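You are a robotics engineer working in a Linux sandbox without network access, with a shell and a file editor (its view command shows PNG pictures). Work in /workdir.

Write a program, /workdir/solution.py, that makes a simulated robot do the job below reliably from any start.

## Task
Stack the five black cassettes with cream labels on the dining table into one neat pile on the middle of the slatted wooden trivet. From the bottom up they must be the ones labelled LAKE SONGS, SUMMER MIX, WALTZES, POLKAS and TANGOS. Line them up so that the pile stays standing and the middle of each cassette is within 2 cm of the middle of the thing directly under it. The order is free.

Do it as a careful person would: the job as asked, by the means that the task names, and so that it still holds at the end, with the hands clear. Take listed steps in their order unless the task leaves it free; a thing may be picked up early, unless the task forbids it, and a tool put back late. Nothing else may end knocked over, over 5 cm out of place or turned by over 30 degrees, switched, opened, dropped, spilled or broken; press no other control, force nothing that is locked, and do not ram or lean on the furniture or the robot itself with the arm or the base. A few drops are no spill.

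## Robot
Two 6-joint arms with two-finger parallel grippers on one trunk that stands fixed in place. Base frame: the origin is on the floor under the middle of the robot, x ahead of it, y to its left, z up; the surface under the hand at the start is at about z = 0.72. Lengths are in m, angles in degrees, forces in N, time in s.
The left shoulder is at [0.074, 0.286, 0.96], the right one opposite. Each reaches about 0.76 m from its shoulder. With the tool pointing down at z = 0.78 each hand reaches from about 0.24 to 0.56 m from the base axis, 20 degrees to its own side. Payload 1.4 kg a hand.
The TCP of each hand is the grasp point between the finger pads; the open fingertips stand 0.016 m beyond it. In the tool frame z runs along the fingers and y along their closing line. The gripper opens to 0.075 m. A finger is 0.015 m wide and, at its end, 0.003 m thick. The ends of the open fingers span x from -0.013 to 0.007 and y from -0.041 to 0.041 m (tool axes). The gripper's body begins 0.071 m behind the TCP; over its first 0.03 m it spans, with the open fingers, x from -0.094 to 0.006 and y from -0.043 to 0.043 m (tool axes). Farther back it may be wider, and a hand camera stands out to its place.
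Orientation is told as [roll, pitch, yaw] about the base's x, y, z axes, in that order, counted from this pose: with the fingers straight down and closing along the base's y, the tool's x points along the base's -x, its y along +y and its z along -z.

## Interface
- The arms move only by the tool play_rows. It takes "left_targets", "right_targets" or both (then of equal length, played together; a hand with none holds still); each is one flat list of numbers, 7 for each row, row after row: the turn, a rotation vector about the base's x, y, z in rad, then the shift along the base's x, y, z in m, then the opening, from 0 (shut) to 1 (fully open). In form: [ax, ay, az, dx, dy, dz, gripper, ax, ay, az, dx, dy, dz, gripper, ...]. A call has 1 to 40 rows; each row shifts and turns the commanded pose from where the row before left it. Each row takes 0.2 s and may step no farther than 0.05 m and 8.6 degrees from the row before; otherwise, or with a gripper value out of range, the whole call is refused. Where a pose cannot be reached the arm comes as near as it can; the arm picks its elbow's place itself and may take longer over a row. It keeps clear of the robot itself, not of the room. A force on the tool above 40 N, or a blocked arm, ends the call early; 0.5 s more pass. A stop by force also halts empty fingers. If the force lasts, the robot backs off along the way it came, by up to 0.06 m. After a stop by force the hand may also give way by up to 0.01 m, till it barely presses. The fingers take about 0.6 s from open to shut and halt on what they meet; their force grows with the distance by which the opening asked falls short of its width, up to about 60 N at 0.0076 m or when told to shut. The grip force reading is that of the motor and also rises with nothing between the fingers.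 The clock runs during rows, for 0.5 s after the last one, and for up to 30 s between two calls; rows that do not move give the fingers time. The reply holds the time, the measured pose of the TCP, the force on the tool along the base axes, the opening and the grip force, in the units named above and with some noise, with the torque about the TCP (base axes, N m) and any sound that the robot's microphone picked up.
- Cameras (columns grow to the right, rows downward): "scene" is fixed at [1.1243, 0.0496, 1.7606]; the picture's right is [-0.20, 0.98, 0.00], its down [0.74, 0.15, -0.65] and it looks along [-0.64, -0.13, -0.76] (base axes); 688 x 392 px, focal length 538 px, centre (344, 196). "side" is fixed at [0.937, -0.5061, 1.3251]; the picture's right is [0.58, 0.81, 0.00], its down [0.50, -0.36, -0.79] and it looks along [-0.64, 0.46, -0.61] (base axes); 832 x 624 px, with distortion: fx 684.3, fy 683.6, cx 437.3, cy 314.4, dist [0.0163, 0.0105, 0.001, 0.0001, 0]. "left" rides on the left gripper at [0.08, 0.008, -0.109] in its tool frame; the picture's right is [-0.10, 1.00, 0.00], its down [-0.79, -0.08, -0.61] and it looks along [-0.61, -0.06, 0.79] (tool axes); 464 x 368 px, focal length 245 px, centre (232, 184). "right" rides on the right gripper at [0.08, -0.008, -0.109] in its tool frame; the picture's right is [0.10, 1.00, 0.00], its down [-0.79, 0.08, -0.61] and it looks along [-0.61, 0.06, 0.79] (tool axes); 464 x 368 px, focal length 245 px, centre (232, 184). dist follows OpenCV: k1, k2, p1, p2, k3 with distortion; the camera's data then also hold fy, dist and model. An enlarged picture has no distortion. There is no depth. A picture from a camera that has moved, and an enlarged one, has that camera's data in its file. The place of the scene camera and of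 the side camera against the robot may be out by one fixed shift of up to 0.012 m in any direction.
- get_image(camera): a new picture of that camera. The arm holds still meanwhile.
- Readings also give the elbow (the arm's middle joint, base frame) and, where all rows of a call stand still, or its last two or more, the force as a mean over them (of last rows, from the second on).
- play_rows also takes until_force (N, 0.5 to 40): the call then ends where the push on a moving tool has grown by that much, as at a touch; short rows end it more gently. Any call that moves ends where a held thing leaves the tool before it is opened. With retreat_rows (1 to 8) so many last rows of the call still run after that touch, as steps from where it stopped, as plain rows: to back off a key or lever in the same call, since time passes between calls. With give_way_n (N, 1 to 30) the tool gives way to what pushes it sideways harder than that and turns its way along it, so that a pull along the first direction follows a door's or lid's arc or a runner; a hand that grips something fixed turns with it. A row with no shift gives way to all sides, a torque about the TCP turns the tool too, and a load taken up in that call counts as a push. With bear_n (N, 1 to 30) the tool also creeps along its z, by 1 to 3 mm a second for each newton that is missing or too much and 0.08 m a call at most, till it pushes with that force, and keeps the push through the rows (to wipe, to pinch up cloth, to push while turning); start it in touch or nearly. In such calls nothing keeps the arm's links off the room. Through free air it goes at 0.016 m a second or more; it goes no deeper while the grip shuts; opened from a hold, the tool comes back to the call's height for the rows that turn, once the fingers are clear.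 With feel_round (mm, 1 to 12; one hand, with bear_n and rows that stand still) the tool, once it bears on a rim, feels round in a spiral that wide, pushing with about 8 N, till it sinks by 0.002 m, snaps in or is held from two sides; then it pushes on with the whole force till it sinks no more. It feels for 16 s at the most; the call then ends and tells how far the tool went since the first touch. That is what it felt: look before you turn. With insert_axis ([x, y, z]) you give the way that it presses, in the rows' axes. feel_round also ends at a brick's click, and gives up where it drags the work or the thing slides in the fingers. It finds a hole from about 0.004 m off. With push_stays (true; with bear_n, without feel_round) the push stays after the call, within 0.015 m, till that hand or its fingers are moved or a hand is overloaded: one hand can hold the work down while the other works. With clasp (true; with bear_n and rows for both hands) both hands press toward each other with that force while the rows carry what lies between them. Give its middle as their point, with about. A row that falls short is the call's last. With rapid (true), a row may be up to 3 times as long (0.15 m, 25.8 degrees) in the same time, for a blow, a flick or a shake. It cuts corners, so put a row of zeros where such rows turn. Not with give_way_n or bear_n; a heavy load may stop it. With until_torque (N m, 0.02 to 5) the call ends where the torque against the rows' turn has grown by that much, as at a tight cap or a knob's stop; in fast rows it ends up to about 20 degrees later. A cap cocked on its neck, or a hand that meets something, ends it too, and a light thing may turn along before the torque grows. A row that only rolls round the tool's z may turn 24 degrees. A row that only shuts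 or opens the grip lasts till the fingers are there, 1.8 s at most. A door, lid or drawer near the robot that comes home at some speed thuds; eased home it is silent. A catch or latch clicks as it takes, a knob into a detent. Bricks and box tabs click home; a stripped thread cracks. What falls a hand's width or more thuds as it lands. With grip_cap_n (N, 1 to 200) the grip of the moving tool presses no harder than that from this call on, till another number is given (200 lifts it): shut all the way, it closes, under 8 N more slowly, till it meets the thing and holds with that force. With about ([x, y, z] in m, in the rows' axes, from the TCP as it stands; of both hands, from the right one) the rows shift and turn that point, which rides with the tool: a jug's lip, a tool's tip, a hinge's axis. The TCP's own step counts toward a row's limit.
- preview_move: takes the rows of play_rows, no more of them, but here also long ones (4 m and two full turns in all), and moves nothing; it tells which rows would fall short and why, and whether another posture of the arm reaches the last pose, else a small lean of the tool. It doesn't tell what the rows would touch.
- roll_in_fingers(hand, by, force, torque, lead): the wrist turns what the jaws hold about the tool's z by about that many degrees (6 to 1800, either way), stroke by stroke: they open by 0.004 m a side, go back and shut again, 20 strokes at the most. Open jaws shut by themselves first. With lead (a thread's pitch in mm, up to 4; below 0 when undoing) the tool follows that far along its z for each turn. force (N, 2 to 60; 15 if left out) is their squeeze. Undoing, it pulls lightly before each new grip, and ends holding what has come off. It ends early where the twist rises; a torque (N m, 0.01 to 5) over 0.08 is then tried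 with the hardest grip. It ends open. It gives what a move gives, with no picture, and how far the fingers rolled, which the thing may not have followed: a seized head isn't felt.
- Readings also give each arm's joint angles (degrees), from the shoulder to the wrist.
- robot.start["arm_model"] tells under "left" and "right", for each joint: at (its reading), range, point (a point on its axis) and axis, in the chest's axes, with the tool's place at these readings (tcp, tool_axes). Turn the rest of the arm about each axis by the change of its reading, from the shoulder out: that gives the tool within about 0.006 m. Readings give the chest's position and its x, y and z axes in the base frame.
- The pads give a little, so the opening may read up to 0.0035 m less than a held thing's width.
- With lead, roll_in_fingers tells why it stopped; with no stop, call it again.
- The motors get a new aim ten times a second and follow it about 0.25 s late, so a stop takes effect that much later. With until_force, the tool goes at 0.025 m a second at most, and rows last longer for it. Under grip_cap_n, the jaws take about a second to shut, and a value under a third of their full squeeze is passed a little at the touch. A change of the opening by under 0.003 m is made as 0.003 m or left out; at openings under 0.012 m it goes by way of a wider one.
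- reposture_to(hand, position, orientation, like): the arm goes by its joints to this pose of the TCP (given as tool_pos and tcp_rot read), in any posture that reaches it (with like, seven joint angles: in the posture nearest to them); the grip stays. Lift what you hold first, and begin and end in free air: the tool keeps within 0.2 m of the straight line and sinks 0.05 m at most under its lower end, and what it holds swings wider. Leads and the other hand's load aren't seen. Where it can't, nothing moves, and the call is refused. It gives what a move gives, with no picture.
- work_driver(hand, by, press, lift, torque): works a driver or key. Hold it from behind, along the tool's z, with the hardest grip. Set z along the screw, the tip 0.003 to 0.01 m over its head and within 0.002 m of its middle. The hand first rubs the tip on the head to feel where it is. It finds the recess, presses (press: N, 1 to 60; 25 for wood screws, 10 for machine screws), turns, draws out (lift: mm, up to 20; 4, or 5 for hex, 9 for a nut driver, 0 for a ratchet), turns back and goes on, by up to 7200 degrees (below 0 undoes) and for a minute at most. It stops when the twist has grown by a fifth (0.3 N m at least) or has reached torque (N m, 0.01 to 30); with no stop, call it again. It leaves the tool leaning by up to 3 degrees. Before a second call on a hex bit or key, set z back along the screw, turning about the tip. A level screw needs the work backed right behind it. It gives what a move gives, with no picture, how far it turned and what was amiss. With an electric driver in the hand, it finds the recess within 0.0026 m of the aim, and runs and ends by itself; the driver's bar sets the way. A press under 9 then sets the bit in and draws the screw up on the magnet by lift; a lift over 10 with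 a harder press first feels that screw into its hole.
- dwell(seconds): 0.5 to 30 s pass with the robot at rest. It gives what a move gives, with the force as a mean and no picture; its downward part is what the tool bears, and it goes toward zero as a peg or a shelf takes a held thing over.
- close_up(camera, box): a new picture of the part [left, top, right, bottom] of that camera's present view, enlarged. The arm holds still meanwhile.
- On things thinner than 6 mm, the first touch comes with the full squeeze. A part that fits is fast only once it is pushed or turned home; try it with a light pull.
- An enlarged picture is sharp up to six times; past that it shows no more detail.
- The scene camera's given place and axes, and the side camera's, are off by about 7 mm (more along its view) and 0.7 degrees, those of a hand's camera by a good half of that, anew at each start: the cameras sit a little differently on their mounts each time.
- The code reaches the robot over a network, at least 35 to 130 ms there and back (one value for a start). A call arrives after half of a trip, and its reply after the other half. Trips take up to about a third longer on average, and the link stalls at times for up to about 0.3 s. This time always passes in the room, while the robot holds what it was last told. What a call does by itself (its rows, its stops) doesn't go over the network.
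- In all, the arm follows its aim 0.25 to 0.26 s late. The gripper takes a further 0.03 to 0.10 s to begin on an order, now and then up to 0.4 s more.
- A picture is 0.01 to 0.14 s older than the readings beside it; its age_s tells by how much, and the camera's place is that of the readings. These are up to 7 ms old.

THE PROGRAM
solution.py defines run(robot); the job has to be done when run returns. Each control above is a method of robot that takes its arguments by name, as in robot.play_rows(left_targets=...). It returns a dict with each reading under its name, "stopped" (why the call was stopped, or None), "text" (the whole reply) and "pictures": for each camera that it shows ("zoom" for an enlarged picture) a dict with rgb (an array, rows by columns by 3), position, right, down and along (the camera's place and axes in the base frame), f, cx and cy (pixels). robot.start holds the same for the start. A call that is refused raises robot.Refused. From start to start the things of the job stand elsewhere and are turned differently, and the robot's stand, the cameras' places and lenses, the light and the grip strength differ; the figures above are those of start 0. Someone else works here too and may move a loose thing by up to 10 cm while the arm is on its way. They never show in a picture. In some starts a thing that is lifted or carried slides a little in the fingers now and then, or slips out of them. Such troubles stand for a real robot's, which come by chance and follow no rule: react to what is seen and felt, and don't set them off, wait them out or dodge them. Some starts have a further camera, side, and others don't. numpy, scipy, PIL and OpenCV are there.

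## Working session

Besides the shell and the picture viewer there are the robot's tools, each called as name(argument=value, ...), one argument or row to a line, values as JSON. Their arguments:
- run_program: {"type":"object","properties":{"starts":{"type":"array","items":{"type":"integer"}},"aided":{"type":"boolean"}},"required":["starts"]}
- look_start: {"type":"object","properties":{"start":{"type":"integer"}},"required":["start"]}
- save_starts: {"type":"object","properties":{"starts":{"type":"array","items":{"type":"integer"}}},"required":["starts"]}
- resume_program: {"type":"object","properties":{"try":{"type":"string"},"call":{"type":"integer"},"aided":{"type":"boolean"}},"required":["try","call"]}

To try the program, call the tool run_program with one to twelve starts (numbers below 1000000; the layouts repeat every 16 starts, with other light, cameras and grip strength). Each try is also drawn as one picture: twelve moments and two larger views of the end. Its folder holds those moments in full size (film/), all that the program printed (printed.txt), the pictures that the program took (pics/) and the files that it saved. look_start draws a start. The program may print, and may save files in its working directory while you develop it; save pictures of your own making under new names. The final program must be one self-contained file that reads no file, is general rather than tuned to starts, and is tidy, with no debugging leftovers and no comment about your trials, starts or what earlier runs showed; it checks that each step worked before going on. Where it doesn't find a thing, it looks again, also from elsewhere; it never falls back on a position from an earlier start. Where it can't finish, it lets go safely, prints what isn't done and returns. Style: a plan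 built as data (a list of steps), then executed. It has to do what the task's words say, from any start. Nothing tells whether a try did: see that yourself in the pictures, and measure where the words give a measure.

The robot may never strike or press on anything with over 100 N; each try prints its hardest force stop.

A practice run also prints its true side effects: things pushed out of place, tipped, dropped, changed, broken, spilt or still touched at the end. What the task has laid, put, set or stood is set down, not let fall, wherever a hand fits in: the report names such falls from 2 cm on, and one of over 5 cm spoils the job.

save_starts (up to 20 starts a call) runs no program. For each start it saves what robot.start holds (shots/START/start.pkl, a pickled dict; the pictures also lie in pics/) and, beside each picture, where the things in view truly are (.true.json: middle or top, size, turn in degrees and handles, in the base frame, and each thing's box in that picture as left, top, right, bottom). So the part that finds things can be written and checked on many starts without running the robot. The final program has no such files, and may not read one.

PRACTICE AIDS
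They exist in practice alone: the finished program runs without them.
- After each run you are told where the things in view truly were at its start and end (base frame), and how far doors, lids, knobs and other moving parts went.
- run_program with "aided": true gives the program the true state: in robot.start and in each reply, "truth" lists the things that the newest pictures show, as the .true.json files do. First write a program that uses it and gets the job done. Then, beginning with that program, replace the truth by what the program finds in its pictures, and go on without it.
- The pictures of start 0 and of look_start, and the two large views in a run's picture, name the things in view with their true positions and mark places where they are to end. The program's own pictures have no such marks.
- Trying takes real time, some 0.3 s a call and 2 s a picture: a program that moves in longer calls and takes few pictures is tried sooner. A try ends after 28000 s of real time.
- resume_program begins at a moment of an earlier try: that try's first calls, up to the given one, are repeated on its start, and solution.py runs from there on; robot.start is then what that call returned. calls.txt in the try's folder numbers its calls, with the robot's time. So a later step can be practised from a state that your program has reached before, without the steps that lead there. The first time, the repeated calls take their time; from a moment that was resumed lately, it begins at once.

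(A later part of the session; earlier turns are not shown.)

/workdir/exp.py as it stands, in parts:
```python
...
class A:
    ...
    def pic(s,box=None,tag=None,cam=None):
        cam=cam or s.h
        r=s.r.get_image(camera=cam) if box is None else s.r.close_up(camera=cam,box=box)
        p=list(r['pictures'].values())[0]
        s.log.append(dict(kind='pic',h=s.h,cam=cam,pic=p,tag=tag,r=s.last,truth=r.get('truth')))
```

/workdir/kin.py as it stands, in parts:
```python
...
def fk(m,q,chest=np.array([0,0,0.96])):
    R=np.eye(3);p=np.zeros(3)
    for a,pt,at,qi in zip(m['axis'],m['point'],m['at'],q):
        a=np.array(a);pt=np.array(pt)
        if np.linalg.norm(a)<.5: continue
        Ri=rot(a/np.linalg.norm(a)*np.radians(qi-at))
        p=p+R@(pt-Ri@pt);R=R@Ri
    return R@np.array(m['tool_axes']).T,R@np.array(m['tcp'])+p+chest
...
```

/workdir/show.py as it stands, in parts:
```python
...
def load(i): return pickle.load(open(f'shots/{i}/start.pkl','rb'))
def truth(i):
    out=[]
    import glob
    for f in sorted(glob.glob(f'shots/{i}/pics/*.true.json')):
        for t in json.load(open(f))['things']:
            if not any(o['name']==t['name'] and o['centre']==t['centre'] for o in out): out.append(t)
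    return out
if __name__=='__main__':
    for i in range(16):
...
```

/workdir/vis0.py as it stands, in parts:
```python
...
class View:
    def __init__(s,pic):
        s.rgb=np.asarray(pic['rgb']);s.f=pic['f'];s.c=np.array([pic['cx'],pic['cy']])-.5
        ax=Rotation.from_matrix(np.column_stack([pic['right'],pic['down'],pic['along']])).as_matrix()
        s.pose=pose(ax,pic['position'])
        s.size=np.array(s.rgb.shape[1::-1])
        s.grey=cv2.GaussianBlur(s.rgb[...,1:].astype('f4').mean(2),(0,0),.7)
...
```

View /workdir/pics/a.png

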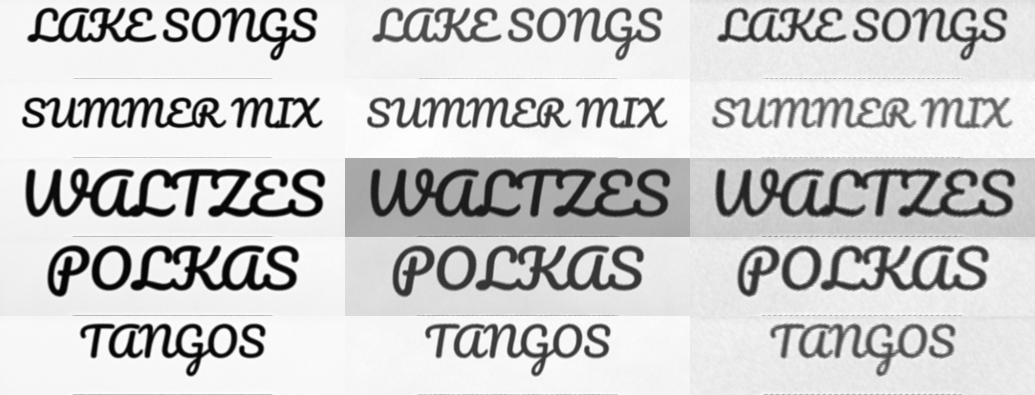

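```bash
cd /workdir; python3 - <<'E'
import pickle,numpy as np,cv2
T=pickle.load(open('texts.pkl','rb'))
names=["LAKE SONGS","SUMMER MIX","WALTZES","POLKAS","TANGOS"]
out='LETTERING = {\n'
for i in range(5):
    S=np.array([ (x-x.mean())/x.std() for x,s in T[i]]);m=np.median(S,0);m=(m.max()-m)/(m.max()-m.min())
    # strip: x from -0.043 step .00025 ; y from .024 step -.00025
    sub=m[2:66,12:332]   # x -0.040..0.040, y 0.0235..0.0075
    b=cv2.resize(sub,(80,16),interpolation=cv2.INTER_AREA)
    rows=[''.join('#' if v>.42 else '.' for v in r) for r in b]
    out+=f'    "{names[i]}": """\n'+''.join('        '+r+'\n' for r in rows)+'    """,\n'
out+='}\n'
open('src/15_lettering.py','w').write(out);print(out[:3000])
E
```

```text
LETTERING = {
    "LAKE SONGS": """
        ................................................................................
        .........#......##....##...#....#........##.....##.....#...#.....##......#......
        .......####...#####.#####..#..#####....#####..######.###.####..#####...#####....
        ......##..##.##..#.##..#..##.##...#...##...#..#...##.#.##..##..#...##.##...#....
        ......#...#.##...#..#.##..#..##...#....#...#.##....#...##..##.##...#..##...#....
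        ......#.....#...##....####....###......###...##....#...#...#..##.......###......
        ......#.....#...##....####...##..........###.##....#..##...#..##..###....###....
        ......#.....#...##....##.#..##........#...##.##...##..##...#..##...##.#...##....
        ....#####..###.###.#..#..##.###...##..#...##.##..##...##...#.####..####...##....
        ....##..###.###..######...#########...#####...####....##...###..#####.#####.....
        ..................................................................##............
        .................................................................###............
        .................................................................#.#............
        .................................................................##.............
        .................................................................#..............
        ................................................................................
    """,
    "SUMMER MIX": """
        ................................................................................
        ................................................................................
        ................................................................................
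        ................................................................................
        ....####..##...#..#..##.###.##..##.##....###...####.....##.##..##..######...#...
        ...##..###.#...#.####.##########.#####..#..##.##..##...##########...#.#.##.#....
        ...##..##..#..##..##..##.##..##..##.##..#...###.#.##.....##.##..#...#....###....
        ....##....##..##..##..##.##..##..#..##..###..#.##.#......#..##..#..##....##.....
        .....###..##..#...##..#..#...##..#..#..##....#.###.......#..##.##..##...###.....
        ...#...#..#..##...#...#..#...#..##..#..#.....#.#.##.....##..#..##..##..####.....
        ...#..##..#########..##..#####..##..#.###..#####..#.#...##..#..##.###.##..###...
        ....###....#...#..#.......#..#.......#..####..##...#....#...#...#####.#....#....
        ................................................................................
        ................................................................................
        ................................................................................
        ................................................................................
    """,
    "WALTZES": """
        .................................................
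```

```bash
cd /workdir; cat > src/10_head.py <<'E'
"""Stack five labelled cassettes on the middle of a slatted trivet.

The fixed cameras find the trivet and the cassettes and read their titles. A hand camera
guides each grip and measures how the cassette sits in the fingers; what it sees also
calibrates its arm. The job is a list of steps, which is drawn up anew after any setback.
Lengths are in metres, angles in radians, poses are 4 x 4 matrices.
"""
import itertools
from collections import deque, namedtuple

import cv2
import numpy as np
from scipy.optimize import least_squares
from scipy.spatial.transform import Rotation

ORDER = ["LAKE SONGS", "SUMMER MIX", "WALTZES", "POLKAS", "TANGOS"]
TABLE_Z = 0.72

# A thing's frame lies in the middle of its top face; a cassette's x runs along its title.
CASSETTE = np.array([0.100, 0.064, 0.011])
LABEL_HALF, LABEL_Y = (0.0445, 0.02225), 0.0025
WINDOW_HALF, WINDOW_Y, WINDOW_ROUND = (0.02845, 0.00855), -0.00415, 0.0042
HUB_X, HUB_RADIUS = 0.020, 0.0059
TITLE_Y = 0.0155
TRIVET = np.array([0.164, 0.120, 0.008])
SLAT_PITCH, SLAT_GAP, ROD_Y, ROD_WIDTH = 0.0142, 0.0064, 0.040, 0.005

# The titles as they stand on the labels, one character for each square millimetre.
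E
cat > src/20_geometry.py <<'E'


class Setback(Exception):
    """A step did not work out; the job looks again and plans anew."""


# ---------------------------------------------------------------------------- geometry

X, Y, Z = np.eye(3)
DEGREE = np.pi / 180
inverse = np.linalg.inv
norm = np.linalg.norm


def pose(turn=(0, 0, 0), shift=(0, 0, 0)):
    """The pose, or array of poses, with these rotation vectors and shifts."""
    turn, shift = np.broadcast_arrays(np.asarray(turn, float), np.asarray(shift, float))
    result = np.tile(np.eye(4), turn.shape[:-1] + (1, 1))
    rotations = Rotation.from_rotvec(turn.reshape(-1, 3).copy()).as_matrix()
    result[..., :3, :3] = rotations.reshape(turn.shape[:-1] + (3, 3))
    result[..., :3, 3] = shift
    return result


def turned(axis, angle):
    return pose(turn=np.multiply.outer(angle, axis))


def shifted(shift):
    return pose(shift=shift)


def place_of(frame):
    return frame[..., :3, 3]


def turn_of(frame):
    turns = Rotation.from_matrix(frame[..., :3, :3].reshape(-1, 3, 3)).as_rotvec()
    return turns.reshape(frame.shape[:-2] + (3,))


def yaw_of(frame):
    return np.arctan2(frame[1, 0], frame[0, 0])


def tilt_of(frame):
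    return np.arccos(np.clip(frame[2, 2], -1, 1))


def lying(x, y, z, yaw):
    return pose(yaw * Z, (x, y, z))


def apply(frame, points):
    return points @ np.swapaxes(frame[..., :3, :3], -1, -2) + frame[..., None, :3, 3]


def difference(start, end):
    """The turn and the shift from one pose to another, in the outer axes."""
    return np.concatenate([turn_of(end @ inverse(start)), place_of(end) - place_of(start)], -1)


def distance(a, b):
    return norm(place_of(a) - place_of(b))


def level_distance(a, b):
    return norm((place_of(a) - place_of(b))[:2])


def line(start, end, step):
    """Poses along the straight way from start to end, without the start."""
    turn, shift = np.split(difference(start, end), 2)
    count = int(max(norm(shift), 0.2 * norm(turn)) / step) + 1
    share = np.linspace(0, 1, count + 1)[1:, None]
    poses = pose(share * turn) @ start
    poses[:, :3, 3] = place_of(start) + share * shift
    return poses


def grid(xs, ys):
    x, y = np.meshgrid(xs, ys)
    return np.stack([x, y, 0 * x], -1)
E
cat > src/30_vision.py <<'E'


# ------------------------------------------------------------------------------ vision

def blurred(image, sigma):
    return cv2.GaussianBlur(image, (0, 0), sigma)


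def detail(image, sigma):
    return image - blurred(image, sigma)


def picture_pose(picture):
    axes = np.column_stack([picture["right"], picture["down"], picture["along"]])
    return pose(Rotation.from_matrix(axes).as_rotvec(), picture["position"])


class View:
    """A picture and the pose of its camera."""

    def __init__(self, picture, camera_pose):
        self.pose = camera_pose
        self.rgb = np.asarray(picture["rgb"], np.float32)
        self.grey = blurred(self.rgb[..., 1:].mean(2), 0.7)
        self.size = np.array(self.grey.shape[::-1])
        self.focal = picture["f"]
        self.centre = np.array([picture["cx"], picture["cy"]]) - 0.5

    def project(self, frame, points):
        seen = apply(inverse(self.pose) @ frame, points)
        return self.centre + self.focal * seen[..., :2] / np.maximum(seen[..., 2:], 1e-3)

    def flatten(self, image, frame, half, step):
        """The image as it lies on the frame's plane, 2 * half + 1 cells wide and high."""
        lens = np.array([[self.focal, 0, self.centre[0]], [0, self.focal, self.centre[1]], Z])
        cells = np.array([[step, 0, -half[0] * step], [0, step, -half[1] * step], Z])
        warp = lens @ (inverse(self.pose) @ frame)[:3, [0, 1, 3]] @ cells
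        return cv2.warpPerspective(image, warp, tuple(int(2 * n + 1) for n in half),
                                   flags=cv2.INTER_LINEAR | cv2.WARP_INVERSE_MAP,
                                   borderMode=cv2.BORDER_REPLICATE)


class Pattern:
    """The light and dark parts of a flat face, to be sought in pictures."""

    def __init__(self, shade, half, step, wooden=False):
        self.step, self.wooden = step, wooden
        self.half = np.round(np.array(half) / step).astype(int)
        fine = grid(*[np.arange(-3 * n - 1, 3 * n + 2) * step / 3 for n in self.half])
        image = cv2.resize(shade(fine).astype(np.float32), tuple(2 * self.half + 1),
                           interpolation=cv2.INTER_AREA)
        image = detail(blurred(image, 0.9), 0.006 / step)
        self.image = (image - image.mean()) / (image.std() * image.size)

    def search(self, view, frames, span, count=1):
        """Matches (score, pose) within span of each frame and in its plane, the best first."""
        source, grain = view.grey, 4
        if self.wooden:
            source, grain = np.log(blurred(view.rgb[..., 0], 0.7) + 20), 0.03
        reach, (across, along) = int(span / self.step), self.half
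        matches = []
        for frame in frames:
            flat = view.flatten(source, frame, self.half + reach, self.step)
            flat = detail(flat, 0.006 / self.step)
            energy = cv2.boxFilter(flat * flat, -1, self.image.shape[::-1])
            scores = cv2.matchTemplate(flat, self.image, cv2.TM_CCORR)
            scores /= np.sqrt(energy[along:-along, across:-across] + grain ** 2)
            for _ in range(count):
                _, score, _, cell = cv2.minMaxLoc(scores)
                shift = np.append(np.array(cell) - reach, 0) * self.step
                matches.append((score, frame @ shifted(shift)))
                cv2.circle(scores, cell, int(0.04 / self.step), -1, -1)
        return sorted(matches, key=lambda match: -match[0])


def label_shade(points):
    x, y = np.abs(points[..., 0]), points[..., 1]
    label = (x < LABEL_HALF[0]) & (np.abs(y - LABEL_Y) < LABEL_HALF[1])
    beyond = np.stack([x, np.abs(y - WINDOW_Y)], -1) - WINDOW_HALF + WINDOW_ROUND
    window = norm(np.maximum(beyond, 0), axis=-1) < WINDOW_ROUND
    return label & ~window | (np.hypot(x - HUB_X, y - WINDOW_Y) < HUB_RADIUS)


def trivet_shade(points):
    x, y = np.abs(points[..., 0]), np.abs(points[..., 1])
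    gap = np.abs((x + SLAT_PITCH / 2) % SLAT_PITCH - SLAT_PITCH / 2) < SLAT_GAP / 2
    inside = (x < TRIVET[0] / 2 - 0.004) & (y < TRIVET[1] / 2)
    return ~(gap & inside & (np.abs(y - ROD_Y) > ROD_WIDTH / 2))


def label_outline():
    """Points on the label's edges, and at each the direction from light to dark."""
    points, normals = [], []
    for half, y, corner, sign in ((LABEL_HALF, LABEL_Y, 0.003, 1),
                                  (WINDOW_HALF, WINDOW_Y, WINDOW_ROUND, -1)):
        for (out, along), (depth, length) in (((X, Y), half), ((Y, X), half[::-1])):
            spots = np.linspace(corner - length, length - corner, int(length / 0.001))
            for side, spot in itertools.product((-1, 1), spots):
                points.append(y * Y + side * depth * out + spot * along)
                normals.append(side * sign * out)
    for side, angle in itertools.product((-1, 1), np.arange(16) * np.pi / 8):
        normals.append(np.cos(angle) * X + np.sin(angle) * Y)
        points.append(side * HUB_X * X + WINDOW_Y * Y + HUB_RADIUS * normals[-1])
    return np.array(points), np.array(normals)


LABEL_COARSE = Pattern(label_shade, (0.048, 0.030), 0.002)
LABEL_FINE = Pattern(label_shade, (0.049, 0.030), 0.001)
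TRIVET_COARSE = Pattern(trivet_shade, (0.100, 0.076), 0.002, wooden=True)
TRIVET_FINE = Pattern(trivet_shade, (0.105, 0.080), 0.001, wooden=True)
LABEL_OUTLINE = label_outline()
TITLES = {title: blurred(np.float32([[cell == "." for cell in row] for row in art.split()]), 0.7)
          for title, art in LETTERING.items()}


def seek_edges(view, image, frame, outline, reach):
    """The steepest fall of brightness within reach pixels of each point of the outline."""
    points, normals = outline
    pixels = view.project(frame, points)
    along = view.project(frame, points + 1e-4 * np.cross(Z, normals)) - pixels
    across = along[:, ::-1] * (1, -1) / (norm(along, axis=1, keepdims=True) + 1e-12)
    outward = view.project(frame, points + 1e-4 * normals) - pixels
    across *= np.sign((outward * across).sum(1, keepdims=True))
    steps = np.arange(-reach - 1.5, reach + 1.6, 0.5)
    spots = np.float32(pixels[:, None] + steps[:, None] * across[:, None])
    profile = cv2.remap(image, spots, None, cv2.INTER_LINEAR, borderMode=cv2.BORDER_REPLICATE)
    fall, steps = profile[:, :-4] - profile[:, 4:], steps[2:-2]
    best = 1 + np.argmax((fall * (1 - 0.4 * (steps / reach) ** 2))[:, 1:-1], axis=1)
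    before, peak, after = (fall[np.arange(len(best)), best + k] for k in (-1, 0, 1))
    fraction = (before - after) / 2 / np.minimum(before - 2 * peak + after, -1e-6)
    offsets = steps[best] + 0.5 * np.clip(fraction, -1, 1)
    inside = ((pixels > 2) & (pixels < view.size - 3)).all(1)
    clear = inside & (peak > max(6, 0.3 * np.percentile(peak, 80)))
    return pixels + offsets[:, None] * across, across, clear


def fit_outline(view, image, outline, guess, doubt):
    """Fit an outline's pose to the image; also gives the share of its edges that were found."""
    points, frame, glow = outline[0], guess, 0.0
    prior = np.append(np.repeat(doubt, 3) ** -2.0, 4)
    millimetre = 0.001 * view.focal / distance(view.pose, guess)
    for reach in np.maximum(1.5, millimetre * np.array([3, 2, 1.2, 0])):
        edges, across, clear = seek_edges(view, image, frame, outline, reach)
        for attempt in range(3):
            local = inverse(view.pose) @ frame
            seen = apply(local, points)
            error = ((edges - view.project(frame, points)) * across).sum(1) - glow
            slope = np.column_stack([across, -(across * seen[:, :2]).sum(1) / seen[:, 2]])
            slope = slope * view.focal / seen[:, 2:] @ local[:3, :3]
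            slopes = np.column_stack([np.cross(points, slope), slope, np.ones(len(slope))])
            tolerance = max(0.4, reach / 3 / (attempt + 1))
            weight = 10 * clear / (1 + (error / tolerance) ** 2) ** 2
            back = np.append(difference(np.eye(4), inverse(frame) @ guess), -glow)
            change = np.linalg.solve(slopes.T @ (slopes * weight[:, None]) + np.diag(prior),
                                     slopes.T @ (weight * error) + prior * back)
            frame, glow = frame @ pose(change[:3], change[3:6]), glow + change[6]
    return frame, np.mean(clear & (np.abs(error) < 1))


def read_title(view, frame):
    """The title on the label with this pose, or None where it can't be told."""
    strip = view.flatten(view.rgb.min(2), frame @ shifted(TITLE_Y * Y), (123, 26), 0.001 / 3)
    strip = blurred(strip[::-1], 2.0)
    scores = {title: max(cv2.matchTemplate(strip[row::3, column::3], art, cv2.TM_CCOEFF_NORMED).max()
                         for row in range(3) for column in range(3))
              for title, art in TITLES.items()}
    best, second = sorted(scores, key=scores.get, reverse=True)[:2]
    return best if scores[best] > max(0.55, scores[second] + 0.1) else None


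Sighting = namedtuple("Sighting", "pose title quality")


def find_label(view, guess, span, title=None):
    """The label within span of the guess, unless it bears another title than the given one."""
    frames = [guess @ pose(yaw * DEGREE * Z, rise * Z)
              for yaw in (0, -6, 6) for rise in (0, -0.3 * span, 0.3 * span)]
    starts = [frame for _, frame in LABEL_FINE.search(view, frames, span, count=2)[:5]]
    best = None
    for start in starts + [guess]:
        frame, share = fit_outline(view, view.grey, LABEL_OUTLINE, start, (0.3, 0.05))
        likeness = LABEL_FINE.search(view, [frame], 0)[0][0]
        if likeness < 0.45 or share < 0.5:
            continue
        found = Sighting(frame, read_title(view, frame), likeness * share)
        if title and found.title not in (title, None):
            continue
        if best is None or found.quality > best.quality:
            best = found
        if best.quality > 0.6:
            break
    return best


def distinct(matches, least, count):
    """The poses of the best matches that lie well apart."""
    kept = []
    for score, frame in matches:
        if score > least and all(distance(frame, other) > 0.04 for other in kept):
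            kept.append(frame)
    return kept[:count]


class Camera:
    """One of the robot's cameras, with a correction of its given pose."""

    def __init__(self, robot, name):
        self.robot, self.name = robot, name
        picture = robot.start["pictures"][name]
        self.first = View(picture, picture_pose(picture))
        self.correction = np.eye(4)

    def pose(self):
        return self.correction @ self.first.pose

    def look(self):
        return View(self.robot.get_image(camera=self.name)["pictures"][self.name], self.pose())

    def zoom(self, frame, half):
        """An enlarged view of the box with these half sizes, or None if it is out of sight."""
        corners = np.array(list(itertools.product((-1, 1), repeat=3))) * half
        pixels = self.first.project(self.first.pose @ inverse(self.pose()) @ frame, corners)
        size = self.first.size
        low, high = np.clip([pixels.min(0), pixels.max(0)], 0, size)
        if (high - low).min() < 8:
            return None
        extent = size * max(((high - low) / size).max(), 1 / 6)
        corner = np.clip((low + high - extent) / 2, 0, size - extent)
        box = np.clip([corner, corner + extent], 0, size).round(1).ravel().tolist()
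        return View(self.robot.close_up(camera=self.name, box=box)["pictures"]["zoom"], self.pose())

    def sight(self, guess, span, title=None):
        """Take a close look at the cassette that is expected at this pose."""
        view = self.zoom(guess, CASSETTE / 2 + span * np.array([1, 1, 0.3]))
        return view and find_label(view, guess, span, title)
E
cat > src/40_arm.py <<'E'


# -------------------------------------------------------------------------------- arms

FINGERS_DOWN = turned(Y, np.pi)
JOINT_LIMITS = np.array([[-120, -85, 20, -88, -88, -118], [120, 115, 175, 88, 88, 118]]) * DEGREE
JOINT_FRICTION = np.array([0.2, 0.55, 0.45, 0.25, 0.42, 0.33]) * DEGREE
JOINT_SAG = np.array([0, 0, -0.4, 0, 0, 0]) * DEGREE
# How far the joints' readings and the arm's foot may be from the truth.
CALIBRATION_DOUBT = np.append(np.array([1, 1, 1.2, 2.5, 1.3, 1.7]) * DEGREE, (0.02, 0.02, 0.012))
OPEN_WIDTH = 0.075
GRIP_FORCE = 25


class Chain:
    """An arm's kinematics: heading, shoulder, elbow, and the wrist's pitch, yaw and roll."""

    def __init__(self, model, chest):
        points, axes = np.array(model["point"]) + chest, np.array(model["axis"])
        upper, fore = points[3] - points[1], points[4] - points[3]
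        wrist = points[5] + axes[5] * ((points[6] - points[5]) @ axes[5])
        self.foot = np.append(points[0, :2], points[1, 2])
        self.lengths = [norm(link) for link in (points[1] - self.foot, upper, fore, wrist - points[4])]
        self.wrist = np.array(model["tool_axes"]) @ (wrist - model["tcp"] - chest)
        self.crook = model["at"][3] * DEGREE - np.arccos(upper @ fore / norm(upper) / norm(fore))

    def tool(self, joints):
        heading, shoulder, elbow, wrist, yaw, roll = np.moveaxis(joints, -1, 0)
        offset, upper, fore, hand = self.lengths
        return (shifted(self.foot) @ turned(Z, heading) @ shifted(offset * X)
                @ turned(Y, shoulder) @ shifted(upper * Z)
                @ turned(Y, elbow - self.crook) @ shifted(fore * Z)
                @ turned(Y, wrist + self.crook) @ shifted(hand * Z)
                @ turned(X, -yaw) @ turned(Z, roll) @ shifted(-self.wrist))

    def joints(self, tool):
        """The joint angles for this pose; beyond the arm's reach the elbow is straight."""
        offset, upper, fore, hand = self.lengths
        x, y, z = np.moveaxis(place_of(tool @ shifted(self.wrist)) - self.foot, -1, 0)
        heading = np.arctan2(y, x)
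        local = turned(Z, -heading) @ tool
        yaw = np.arcsin(np.clip(local[..., 1, 2], -1, 1))
        pitch = np.arctan2(local[..., 0, 2], -local[..., 2, 2])
        roll = np.arctan2(local[..., 1, 0], local[..., 1, 1])
        out, up = np.hypot(x, y) - offset - hand * np.sin(pitch), z + hand * np.cos(pitch)
        bend = np.arccos(np.clip((out**2 + up**2 - upper**2 - fore**2) / (2 * upper * fore), -1, 1))
        shoulder = np.arctan2(out, up) - np.arctan2(fore * np.sin(bend), upper + fore * np.cos(bend))
        elbow = bend + self.crook
        return np.stack([heading, shoulder, elbow, np.pi - pitch - shoulder - elbow, yaw, roll], -1)


class HandCamera(Camera):
    """A camera that rides on an arm's gripper."""

    def __init__(self, arm):
        super().__init__(arm.robot, arm.side)
        self.arm = arm
        self.mount = inverse(arm.read_pose) @ self.first.pose

    def pose(self):
        return self.arm.pose() @ self.correction @ self.mount


class Arm:
    """One arm, steered in the table's frame through a model that learns from sightings."""

    def __init__(self, robot, side):
        self.robot, self.side = robot, side
        self.chain = Chain(robot.start["arm_model"][side], np.array(robot.start["chest position"]))
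        self.calibration = np.zeros(9)
        self.evidence = []
        self.opening = 1.0
        self.note(robot.start)
        self.aim = self.read_pose
        self.camera = HandCamera(self)

    def note(self, reply):
        turn = Rotation.from_euler("xyz", reply[self.side + "_tcp_rot"], degrees=True)
        self.read_pose = pose(turn.as_rotvec(), reply[self.side + "_tool_pos"]) @ FINGERS_DOWN
        self.joints = self.chain.joints(self.read_pose)
        self.width = reply[self.side + "_width"]

    def model(self, joints, calibration):
        return shifted(calibration[6:]) @ self.chain.tool(joints + calibration[:6])

    def pose(self):
        return self.model(self.joints, self.calibration)

    def joints_for(self, tool):
        return self.chain.joints(shifted(-self.calibration[6:]) @ tool) - self.calibration[:6]

    def leeway(self, tool):
        """How far the most strained joint stays from its limit at this pose."""
        joints = self.joints_for(tool)
        return np.minimum(joints - JOINT_LIMITS[0], JOINT_LIMITS[1] - joints).min(-1)

    def learn(self, in_hand, on_table, doubt=0.0015):
        """Calibrate on a thing whose pose is known both against the tool and on the table."""
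        self.evidence.append((self.joints, in_hand, on_table, np.repeat([0.4 * DEGREE, doubt], 3)))
        joints, in_hand, on_table, doubt = map(np.array, zip(*self.evidence))

        def errors(scaled):
            expected = self.model(joints, scaled * CALIBRATION_DOUBT) @ in_hand
            return np.append(difference(expected, on_table) / doubt, scaled)

        start = self.calibration / CALIBRATION_DOUBT
        self.calibration = least_squares(errors, start, loss="soft_l1", f_scale=2).x * CALIBRATION_DOUBT

    def play(self, aims, **options):
        """Command these poses, one for each row."""
        for first in range(0, len(aims), 40):
            part = np.array([self.aim, *aims[first:first + 40]])
            steps = difference(part[:-1], part[1:])
            rows = np.column_stack([steps, np.full(len(steps), self.opening)])
            reply = self.robot.play_rows(**{self.side + "_targets": rows.ravel().tolist()}, **options)
            self.reply = reply
            self.note(reply)
            self.aim = part[-1]
            if reply["stopped"]:
                self.aim = self.read_pose
                raise Setback(f"the {self.side} arm was stopped: {reply['stopped']}")

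    def follow(self, path, step=0.03):
        """Move along these tool poses, leading each joint by its friction."""
        lag = self.chain.joints(self.aim) - self.joints - JOINT_SAG
        low, high = np.minimum(lag, -JOINT_FRICTION), np.maximum(lag, JOINT_FRICTION)
        before, aims = self.joints, [self.aim]
        for joints in self.joints_for(path):
            lag = np.clip(lag + 4 * (joints - before), low, high)
            aims.extend(line(aims[-1], self.chain.tool(joints + lag + JOINT_SAG), 0.029))
            before = joints
        self.play(aims[1:])

    def move(self, target, step=0.02):
        self.follow(line(self.pose(), target, step))

    def settle(self, target, tolerance=0.001):
        """Close in on a nearby pose; tells whether the tool got there."""
        for _ in range(4):
            if self.miss(target) < tolerance:
                break
            self.move(target, 0.006)
        return self.miss(target) < 2.5 * tolerance

    def miss(self, target):
        error = difference(self.pose(), target)
        return max(0.06 * norm(error[:3]), norm(error[3:]))

    def set_fingers(self, opening):
        self.opening = opening
        self.play([self.aim] * 4, grip_cap_n=GRIP_FORCE)
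E
cat > build.sh <<'E'
#!/bin/bash
cd /workdir; cat src/[0-9]*.py > prog.py; python3 -c "import prog" 
E
chmod +x build.sh; ./build.sh; python3 - <<'E'
import sys;sys.path.insert(0,'/workdir')
from prog import *
import kin,show,pickle,glob,time
np.set_printoptions(suppress=True,linewidth=200,precision=3)
s=show.load(0)
for h in('left','right'):
    c=Chain(s['arm_model'][h],np.array([0,0,.96]));q=[20,40,0,80,30,60,40];R,p=kin.fk(s['arm_model'][h],q)
    T=np.eye(4);T[:3,:3]=R;T[:3,3]=p;j=c.joints(T);print(j/DEGREE,c.crook/DEGREE,difference(T,c.tool(j)))
n=0;bad=0;t0=time.time()
for f in sorted(glob.glob('runs/00[45]_*/log.pkl')):
  D=pickle.load(open(f,'rb'));T=D['truth'];o=''
  for l in D['log']:
    if l['kind']!='pic' or not isinstance(l['tag'],tuple):continue
    i=l['tag'][1] if l['tag'][0]=='zoom' else l['tag'][0]
    if i==5:continue
    v=View(l['pic'],picture_pose(l['pic']));r=find_label(v,lying(*T[i]['centre'][:2],.731,-np.pi/2),.04);n+=1
    if r is None or r.title!=ORDER[i] or r.quality<.45:o+=f" [{l['cam']} {l['tag']} {r and (r.title,round(r.quality,2))}]"
  print(f[14:16],o)
print(n,time.time()-t0)
E
```

```text
[-19.996  40.006  80.004  30.    -30.001 -39.994] 13.773741499131116 [-0.  0. -0. -0.  0.  0.]
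[19.997 40.008 80.    29.998 30.004 39.995] 13.769327008886387 [ 0. -0.  0. -0. -0.  0.]
17 
18 
19 
20 
21  [right (4, 40, 0.04) None]
22 
23 
24 
16 
25 
26 
27 
28  [left (2, 40, 0.04) (None, np.float64(0.34))]
29  [side ('zoom', 1) None] [side ('zoom', 2) None] [side ('zoom', 3) None] [side ('zoom', 4) None] [left (2, 20, 0.07) None] [left (2, 40, 0.04) None]
30 
31 
284 11.11535120010376
```

```bash
cd /workdir; cat > dev.py <<'E'
import sys;sys.path.insert(0,'/workdir')
from prog import *
import pickle
np.set_printoptions(suppress=True,linewidth=200,precision=1)
def grip(end,lean,off,h=.0015):
    return turned(Z,end)@shifted([-off,0,h-CASSETTE[2]])@turned(Y,-lean*DEGREE)@FINGERS_DOWN@shifted([-.006,0,-.0165])
def up(T,h): return shifted(h*Z)@T
def d6(a,b):
    d=difference(a,b);return f"{d[3:]*1e3}mm {d[:3]/DEGREE}deg"
def tpose(t): return lying(*t['centre'][:2],t['centre'][2]+.0055,t['yaw']*DEGREE)
def st(a,tag,target=None):
    r=a.reply;s=a.side
    print(tag,'lag',(a.chain.joints(a.aim)-a.joints)/DEGREE,'F',r[s+'_ft_force'],'w',a.width,r[s+'_grip_force'],'' if target is None else 'miss '+d6(a.pose(),target))
E
cat > solution.py <<'E'
import sys;sys.path.insert(0,'/workdir')
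from dev import *
def run(robot):
    A={s:Arm(robot,s) for s in('left','right')};L=A['left'];log={}
    cs=[t for t in robot.start['truth'] if t['name']=='cassette']
    for a,sg in((L,1),(A['right'],-1)):
        P=shifted([.25,.45*sg,1.0])@FINGERS_DOWN
        r=robot.reposture_to(hand=a.side,position=[.25,.45*sg,1.0],orientation=[0,0,0]);a.note(r);a.reply=r;a.aim=P
        if sg>0:print(r['text'][:700])
        st(a,'reposture',P);a.play([a.aim]*2);st(a,'still',P)
        v=robot.close_up(camera=a.side,box=[122,70,342,244])['pictures']['zoom'];a.set_fingers(0);st(a,'shut')
        w=robot.close_up(camera=a.side,box=[122,70,342,244])['pictures']['zoom'];a.set_fingers(1);st(a,'open')
        log[a.side]=(v,w,a.read_pose)
    pickle.dump(log,open('tips.pkl','wb'))
    C=tpose(cs[2]);g=grip(0,25,.025);a=L;W=C
    for h in(.07,.03,.012):
        T=up(C@g,h);a.move(T,.025 if h>.05 else .01);st(a,f'hover{h}',T)
        s=a.camera.sight(C,.04 if h>.05 else .015);print(s.title,round(s.quality,2),d6(C,s.pose))
        ih=inverse(a.pose())@s.pose;a.learn(ih,W);C=a.pose()@ih
    T=up(C@g,.012);print(a.settle(T));st(a,'settled',T)
    T=C@g;a.move(T,.004);st(a,'down',T);a.settle(T);st(a,'down2',T)
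    s=a.camera.sight(C,.01);print('before',round(s.quality,2),d6(inverse(g),inverse(a.pose())@s.pose))
    robot.get_image(camera='side')
    a.set_fingers(0);st(a,'closed');a.play([a.aim]*3);st(a,'closed2')
    s=a.camera.sight(C,.01);print('closed',round(s.quality,2),d6(inverse(g),inverse(a.pose())@s.pose))
    T2=up(T,.04);a.move(T2,.01);st(a,'lifted',T2)
    s=a.camera.sight(a.pose()@inverse(g),.01);print('lifted',round(s.quality,2),d6(inverse(g),inverse(a.pose())@s.pose))
    r=robot.get_image(camera='side');print([ (t['centre'],t['tilt'],t['yaw']) for t in r['truth'] if abs(t['centre'][1]-.1)<.03]);print((a.pose()@inverse(a.pose())@s.pose)[:3,3]*1e3)
    for h in(.006,.003,0,-.003,-.006,-.009):
        T2=up(T,h);a.move(T2,.006);st(a,f'lower{h}',T2)
    a.aim=a.aim;a.play([a.chain.tool(a.joints+JOINT_SAG)]*2);st(a,'relax',T)
    a.set_fingers(1);st(a,'opened',T)
    T2=up(T,.04);a.move(T2,.008);st(a,'away',T2)
    s=a.camera.sight(C,.01);print('after',d6(C,s.pose))
    # force stop on the bare table
    T=lying(.33,.25,.76,0)@FINGERS_DOWN;a.move(up(T,.04));a.move(T);st(a,'over table',T)
    r=robot.play_rows(left_targets=[0,0,0,0,0,-.01,1]*8,until_force=12);a.note(r);a.reply=r;print(r['text'][:600]);st(a,'touch',T);p0=a.read_pose
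    a.aim=a.read_pose;a.play([up(a.aim,.02),up(a.aim,.04)]);print('rise 40',d6(p0,a.read_pose))
    for x in(.57,.58,.59,.595,.6,.61):
        T=shifted([x,.3,.78])@FINGERS_DOWN;row=[*difference(a.aim,T),1]
        print(x,round(a.chain.joints(T)[2]/DEGREE,1),robot.preview_move(left_targets=[float(v) for v in row])['text'][:200])
E
```

```text
(no output)
```

run_program(
  starts=[0],
  aided=true,
)

```text
start 0: the program ran to its end; ended at 56 s after 52 calls; force stops 0; side effects: none; picture: runs/006_start0/film.png
truly, at the start (base frame, m): cassette middle [0.49, 0.176, 0.725], turned -90.0 degrees; slatted trivet middle [0.547, -0.118, 0.724], turned 171.0 degrees; cassette middle [0.496, -0.404, 0.725], turned -90.0 degrees; cassette middle [0.283, 0.102, 0.725], turned -90.0 degrees; cassette middle [0.367, -0.048, 0.725], turned -90.0 degrees; cassette middle [0.311, -0.216, 0.725], turned -90.0 degrees
truly, at the end (base frame, m): cassette middle [0.49, 0.176, 0.725], turned -90.0 degrees; slatted trivet middle [0.547, -0.118, 0.724], turned 171.0 degrees; cassette middle [0.496, -0.404, 0.725], turned -90.0 degrees; cassette middle [0.286, 0.101, 0.725], turned -89.0 degrees; cassette middle [0.367, -0.048, 0.725], turned -90.0 degrees; cassette middle [0.311, -0.216, 0.725], turned -90.0 degrees
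-0.4, -0.1] w 0.0632 22.2 miss [-1.2  1.2 -0.3]mm [ 0.5 -0.2 -0.3]deg
opened lag [ 0.2  0.2 -0.3 -0.2 -0.1  0.1] F [1.2, 0.6, -2.1] w 0.075 0.0 miss [-1.1  2.  -0.5]mm [ 0.5 -0.1 -0.2]deg
away lag [-0.4 -0.3 -0.5  0.2  0.6  0.1] F [0.0, -0.6, -4.9] w 0.075 0.0 miss [-3.7  0.6 -2.3]mm [ 0.4  0.5 -0.1]deg
after [3.9 0.2 0.4]mm [ 0.  -0.   0.8]deg
over table lag [ 0.1  0.6  0.2 -0.4 -0.2 -0.1] F [1.9, -1.5, 0.8] w 0.075 0.0 miss [-1.  -0.3 -0.9]mm [ 0.2  0.1 -0.1]deg
t: 54.8
left_tool_pos: [0.3295, 0.2476, 0.7361]
left_tcp_rot: [0.4, 1.4, 0.3]
left_ft_force: [0.3, -0.4, 0.6]
left_wrist_torque: [0.03, 0.03, -0.01]
left_width: 0.075
left_grip_force: 0.0
left_joint angles: [9.6, 35.0, 0.0, 121.6, 24.8, 90.2, 9.8]
left_elbow: [0.2289, 0.271, 1.176]
right_tool_pos: [0.2501, -0.4498, 0.9988]
right_tcp_rot: [0.1, 0.1, 0.1]
right_ft_force: [-0.5, -0.4, -0.2]
right_wrist_torque: [-0.01, -0.03, -0.01]
right_width: 0.075
right_grip_force: 0.0
right_joint angles: [-32.6, 1.5, 0.0, 98.9, 79.9, 90.0, -32.7]
right_elbow: [0.083, -0.3141, 1.2241]
left joints allow a turn 
touch lag [ 0.1 -3.6 -0.1  3.4 -0.2 -0.1] F [0.3, -0.4, 0.6] w 0.075 0.0 miss [ 1.  -0.6 21.9]mm [ 0.1 -0.6 -0.1]deg
rise 40 [-3.8  0.8 35.4]mm [ 0.1  0.3 -0. ]deg
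0.57 13.8 left hand would fall short: row 1 (row 1: the arm can't take that pose from this posture; short by 0.021 m and 0.0 degrees; no clear posture reaches the last pose from here; it does with the tool turn
0.58 13.8 left hand would fall short: row 1 (row 1: the arm can't take that pose from this posture; short by 0.031 m and 0.0 degrees; no clear posture reaches the last pose from here; it does with the tool turn
0.59 13.8 left hand would fall short: row 1 (row 1: the arm can't take that pose from this posture; short by 0.041 m and 0.0 degrees; no clear posture reaches the last pose from here; it does with the tool turn
0.595 13.8 left hand would fall short: row 1 (row 1: the arm can't take that pose from this posture; short by 0.046 m and 0.0 degrees; no clear posture reaches the last pose from here; it does with the tool turn
0.6 13.8 left hand would fall short: row 1 (row 1: the arm can't take that pose from this posture; short by 0.052 m and 0.0 degrees; no clear posture reaches the last pose from here; it does with the tool turn
0.61 13.8 left hand would fall short: row 1 (row 1: the arm can't take that pose from this posture; short by 0.062 m and 0.0 degrees; no clear posture reaches the last pose from here; it does with the tool turn
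```

```bash
cd /workdir; head -52 runs/006_start0/printed.txt | cut -c1-220; ls runs/006_start0/pics; cat runs/006_start0/calls.txt | tail -8 | cut -c1-250
```

```text
t: 1.7
left_tool_pos: [0.2531, 0.453, 0.9994]
left_tcp_rot: [0.6, 0.0, 0.3]
left_ft_force: [3.4, 1.8, 0.6]
left_wrist_torque: [0.07, -0.05, 0.04]
left_width: 0.075
left_grip_force: 0.1
left_joint angles: [-32.5, 2.0, 0.0, 98.2, 79.5, 90.5, -32.2]
left_elbow: [0.084, 0.3162, 1.2239]
right_tool_pos: [0.3117, -0.2439, 0.9398]
right_tcp_rot: [-0.3, -0.2, -0.1]
right_ft_force: [0.2, 0.2, 0.2]
right_wrist_torque: [0.01, 0.01, 0.01]
right_width: 0.075
right_grip_force: 0.0
right_joint angles: [10.9, 6.9, 0.0, 106.4, 66.6, 90.4, 11.0]
right_elbow: [0.111, -0.2899, 1.2221]
chest position: [-0.0001, -0.0, 0.9601]
chest axes: [[1.0, 0.0001, 0.0], [-0.0001, 1.0, 0.0], [0.0, 0.0, 1.0]]
reposture lag [ 0.1 -0.6  0.5  0.4 -0.5  0.4] F [3.4, 1.8, 0.6] w 0.075 0.1 miss [-3.1 -3.   0.6]mm [-0.6 -0.  -0.3]deg
still lag [ 0.  -0.6  0.5  0.2 -0.5  0.3] F [3.0, 0.5, 2.1] w 0.075 0.1 miss [-2.3 -2.6  0.2]mm [-0.5 -0.1 -0.3]deg
shut lag [ 0.1 -0.4  0.3 -0.1 -0.1  0. ] F [0.6, 1.6, 0.2] w 0.0 11.6 
open lag [ 0.2 -0.4  0.2 -0.1 -0.1  0.1] F [2.1, 1.2, 1.2] w 0.0748 0.0 
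reposture lag [-0.2 -0.3 -0.7  0.6  0.5 -0.3] F [-1.1, 1.9, -3.4] w 0.075 0.1 miss [0.5 0.4 4.2]mm [ 0.2 -0.7  0.1]deg
still lag [-0.2 -0.4 -0.7  0.6  0.5 -0.3] F [-0.1, 0.5, -2.1] w 0.075 0.1 miss [0.5 0.5 4.2]mm [ 0.2 -0.7  0.1]deg
shut lag [ 0.1 -0.2 -0.1 -0.1 -0.1  0.3] F [-0.5, 1.0, -1.8] w 0.0 11.1 
open lag [-0.1 -0.2 -0.2  0.2  0.   0. ] F [2.3, -2.3, 0.6] w 0.075 0.1 
hover0.07 lag [ 0.1  0.4 -0.6 -0.3 -0.5  0.5] F [-0.8, 0.5, 0.2] w 0.0748 0.1 miss [-0.1  1.5 -0.1]mm [0.  0.  0.1]deg
WALTZES 0.88 [ 1.1 -0.5 -3.2]mm [0.8 0.6 0.2]deg
hover0.03 lag [-0.1  0.4  0.2 -0.5  0.1 -0. ] F [0.0, 0.7, 1.5] w 0.0748 0.1 miss [ 0.5 -0.9  0.5]mm [-0.4 -0.2 -0.3]deg
WALTZES 0.78 [-0.2 -0.2 -0.5]mm [-0.  -0.   0.1]deg
hover0.012 lag [-0.   0.5  0.4 -0.6 -0.1  0.1] F [1.4, -0.8, 0.4] w 0.0748 0.1 miss [-0.8  2.6 -0.7]mm [0.4 0.1 0.5]deg
WALTZES 0.63 [-0.2 -0.5  0.1]mm [-0.1 -0.  -0.1]deg
True
settled lag [ 0.2  0.5  0.2  0.  -0.2  0.1] F [0.2, -0.5, 3.4] w 0.0748 0.2 miss [-0.5 -0.3 -0.5]mm [0.  0.1 0.3]deg
down lag [-0.   0.5  0.2 -0.4 -0.  -0. ] F [1.0, -0.5, 4.3] w 0.0748 0.0 miss [1.3 0.4 0.1]mm [-0.1 -0.3 -0.1]deg
down2 lag [ 0.1  0.5  0.1 -0.4  0.1  0.5] F [0.1, -0.6, 3.4] w 0.0748 0.2 miss [ 0.4 -0.7  0.3]mm [ 0.  -0.2 -0.2]deg
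before 0.54 [ 0.5  1.3 -0.2]mm [-0.1  0.1 -0.1]deg
closed lag [ 0.   0.4  0.2 -0.6  0.3  0.1] F [-1.0, 1.0, 3.5] w 0.0632 22.1 
closed2 lag [ 0.   0.4  0.2 -0.6  0.3  0.1] F [-1.2, 0.9, 2.6] w 0.0632 21.6 
closed 0.53 [ 0.5  1.2 -0.1]mm [-0.3  0.2 -0.4]deg
lifted lag [-0.2 -0.7 -0.3 -0.1  0.  -0.4] F [0.7, -0.1, -2.7] w 0.0632 21.7 miss [-2.3  0.3 -0.7]mm [-0.3  0.3  0. ]deg
lifted 0.5 [ 0.5  1.2 -0.1]mm [-0.3  0.2 -0.4]deg
[([0.286, 0.102, 0.765], 1, -90.0)]
[286.3 101.8 770.9]
lower0.006 lag [ 0.   0.6  0.2 -0.7 -0.4 -0.3] F [-0.1, -0.6, 2.0] w 0.0632 21.6 miss [ 1.2 -0.3 -0.1]mm [-0.2 -0.4 -0.1]deg
lower0.003 lag [-0.   0.3  0.1 -0.7 -0.4 -0.1] F [-2.4, 0.7, 3.5] w 0.0632 22.1 miss [-0.2 -1.4  1.2]mm [-0.1  0.   0.2]deg
lower0 lag [-0.2  0.7 -0.1 -0.5 -0.2 -0.1] F [-1.3, 2.0, 1.9] w 0.0632 22.0 miss [ 1.  -0.  -0.2]mm [ 0.1 -0.1 -0.2]deg
lower-0.003 lag [-0.   1.1 -0.2 -1.7  0.2  0.4] F [2.2, 0.5, 7.1] w 0.0632 22.0 miss [-1.3  1.6 -3. ]mm [ 0.  -0.2  0.1]deg
lower-0.006 lag [ 0.   2.2  0.7 -3.6  0.5  0.5] F [-0.6, 1.2, 14.3] w 0.0632 22.6 miss [-1.9  0.6 -5.6]mm [ 0.  -0.2 -0.2]deg
lower-0.009 lag [-0.4  4.   1.1 -5.5  1.   0.7] F [-0.7, 3.4, 25.2] w 0.0632 22.0 miss [-1.   1.2 -8.4]mm [ 0.5 -0.2 -0.2]deg
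relax lag [-0.   0.2 -0.4 -0.2 -0.   0.1] F [1.7, -0.4, -0.1] w 0.0632 22.2 miss [-1.2  1.2 -0.3]mm [ 0.5 -0.2 -0.3]deg
000_left.json
000_left.png
000_right.json
000_right.png
000_scene.json
000_scene.png
000_side.json
000_side.png
003_zoom.json
003_zoom.png
006_zoom.json
006_zoom.png
010_zoom.json
010_zoom.png
013_zoom.json
013_zoom.png
017_zoom.json
017_zoom.png
019_zoom.json
019_zoom.png
021_zoom.json
021_zoom.png
029_zoom.json
029_zoom.png
030_side.json
030_side.png
034_zoom.json
034_zoom.png
036_zoom.json
036_zoom.png
037_side.json
037_side.png
049_zoom.json
049_zoom.png
45 54.8 s play_rows
46 55.8 s play_rows
47 55.9 s preview_move
48 56.0 s preview_move
49 56.1 s preview_move
50 56.1 s preview_move
51 56.2 s preview_move
52 56.3 s preview_move
```

```bash
cd /workdir; cat > mont.py <<'E'
import sys,cv2,numpy as np
def mont(files,cols=3,w=464,out='/workdir/pics/a.png'):
    ims=[]
    for f in files:
        im=cv2.imread(f) if isinstance(f,str) else f
        h=int(w*.79);s=min(w/im.shape[1],h/im.shape[0]);im=cv2.resize(im,None,fx=s,fy=s,interpolation=cv2.INTER_AREA)
        c=np.zeros((h,w,3),'u1');c[:im.shape[0],:im.shape[1]]=im[:h,:w]
        if isinstance(f,str):cv2.putText(c,f.split('/')[-1],(3,12),0,.45,(0,255,0),1)
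        ims.append(c)
    while len(ims)%cols:ims.append(ims[0]*0)
    cv2.imwrite(out,np.vstack([np.hstack(ims[i:i+cols]) for i in range(0,len(ims),cols)]))
if __name__=='__main__':
    import glob
    d=sys.argv[1];cols=int(sys.argv[2]);mont([glob.glob(f'/workdir/runs/{d}/pics/{int(n):03d}_*.png')[0] for n in sys.argv[3:]],cols)
E
python3 mont.py 006_start0 3 3 6 17 21 34 37
```

```text
(no output)
```

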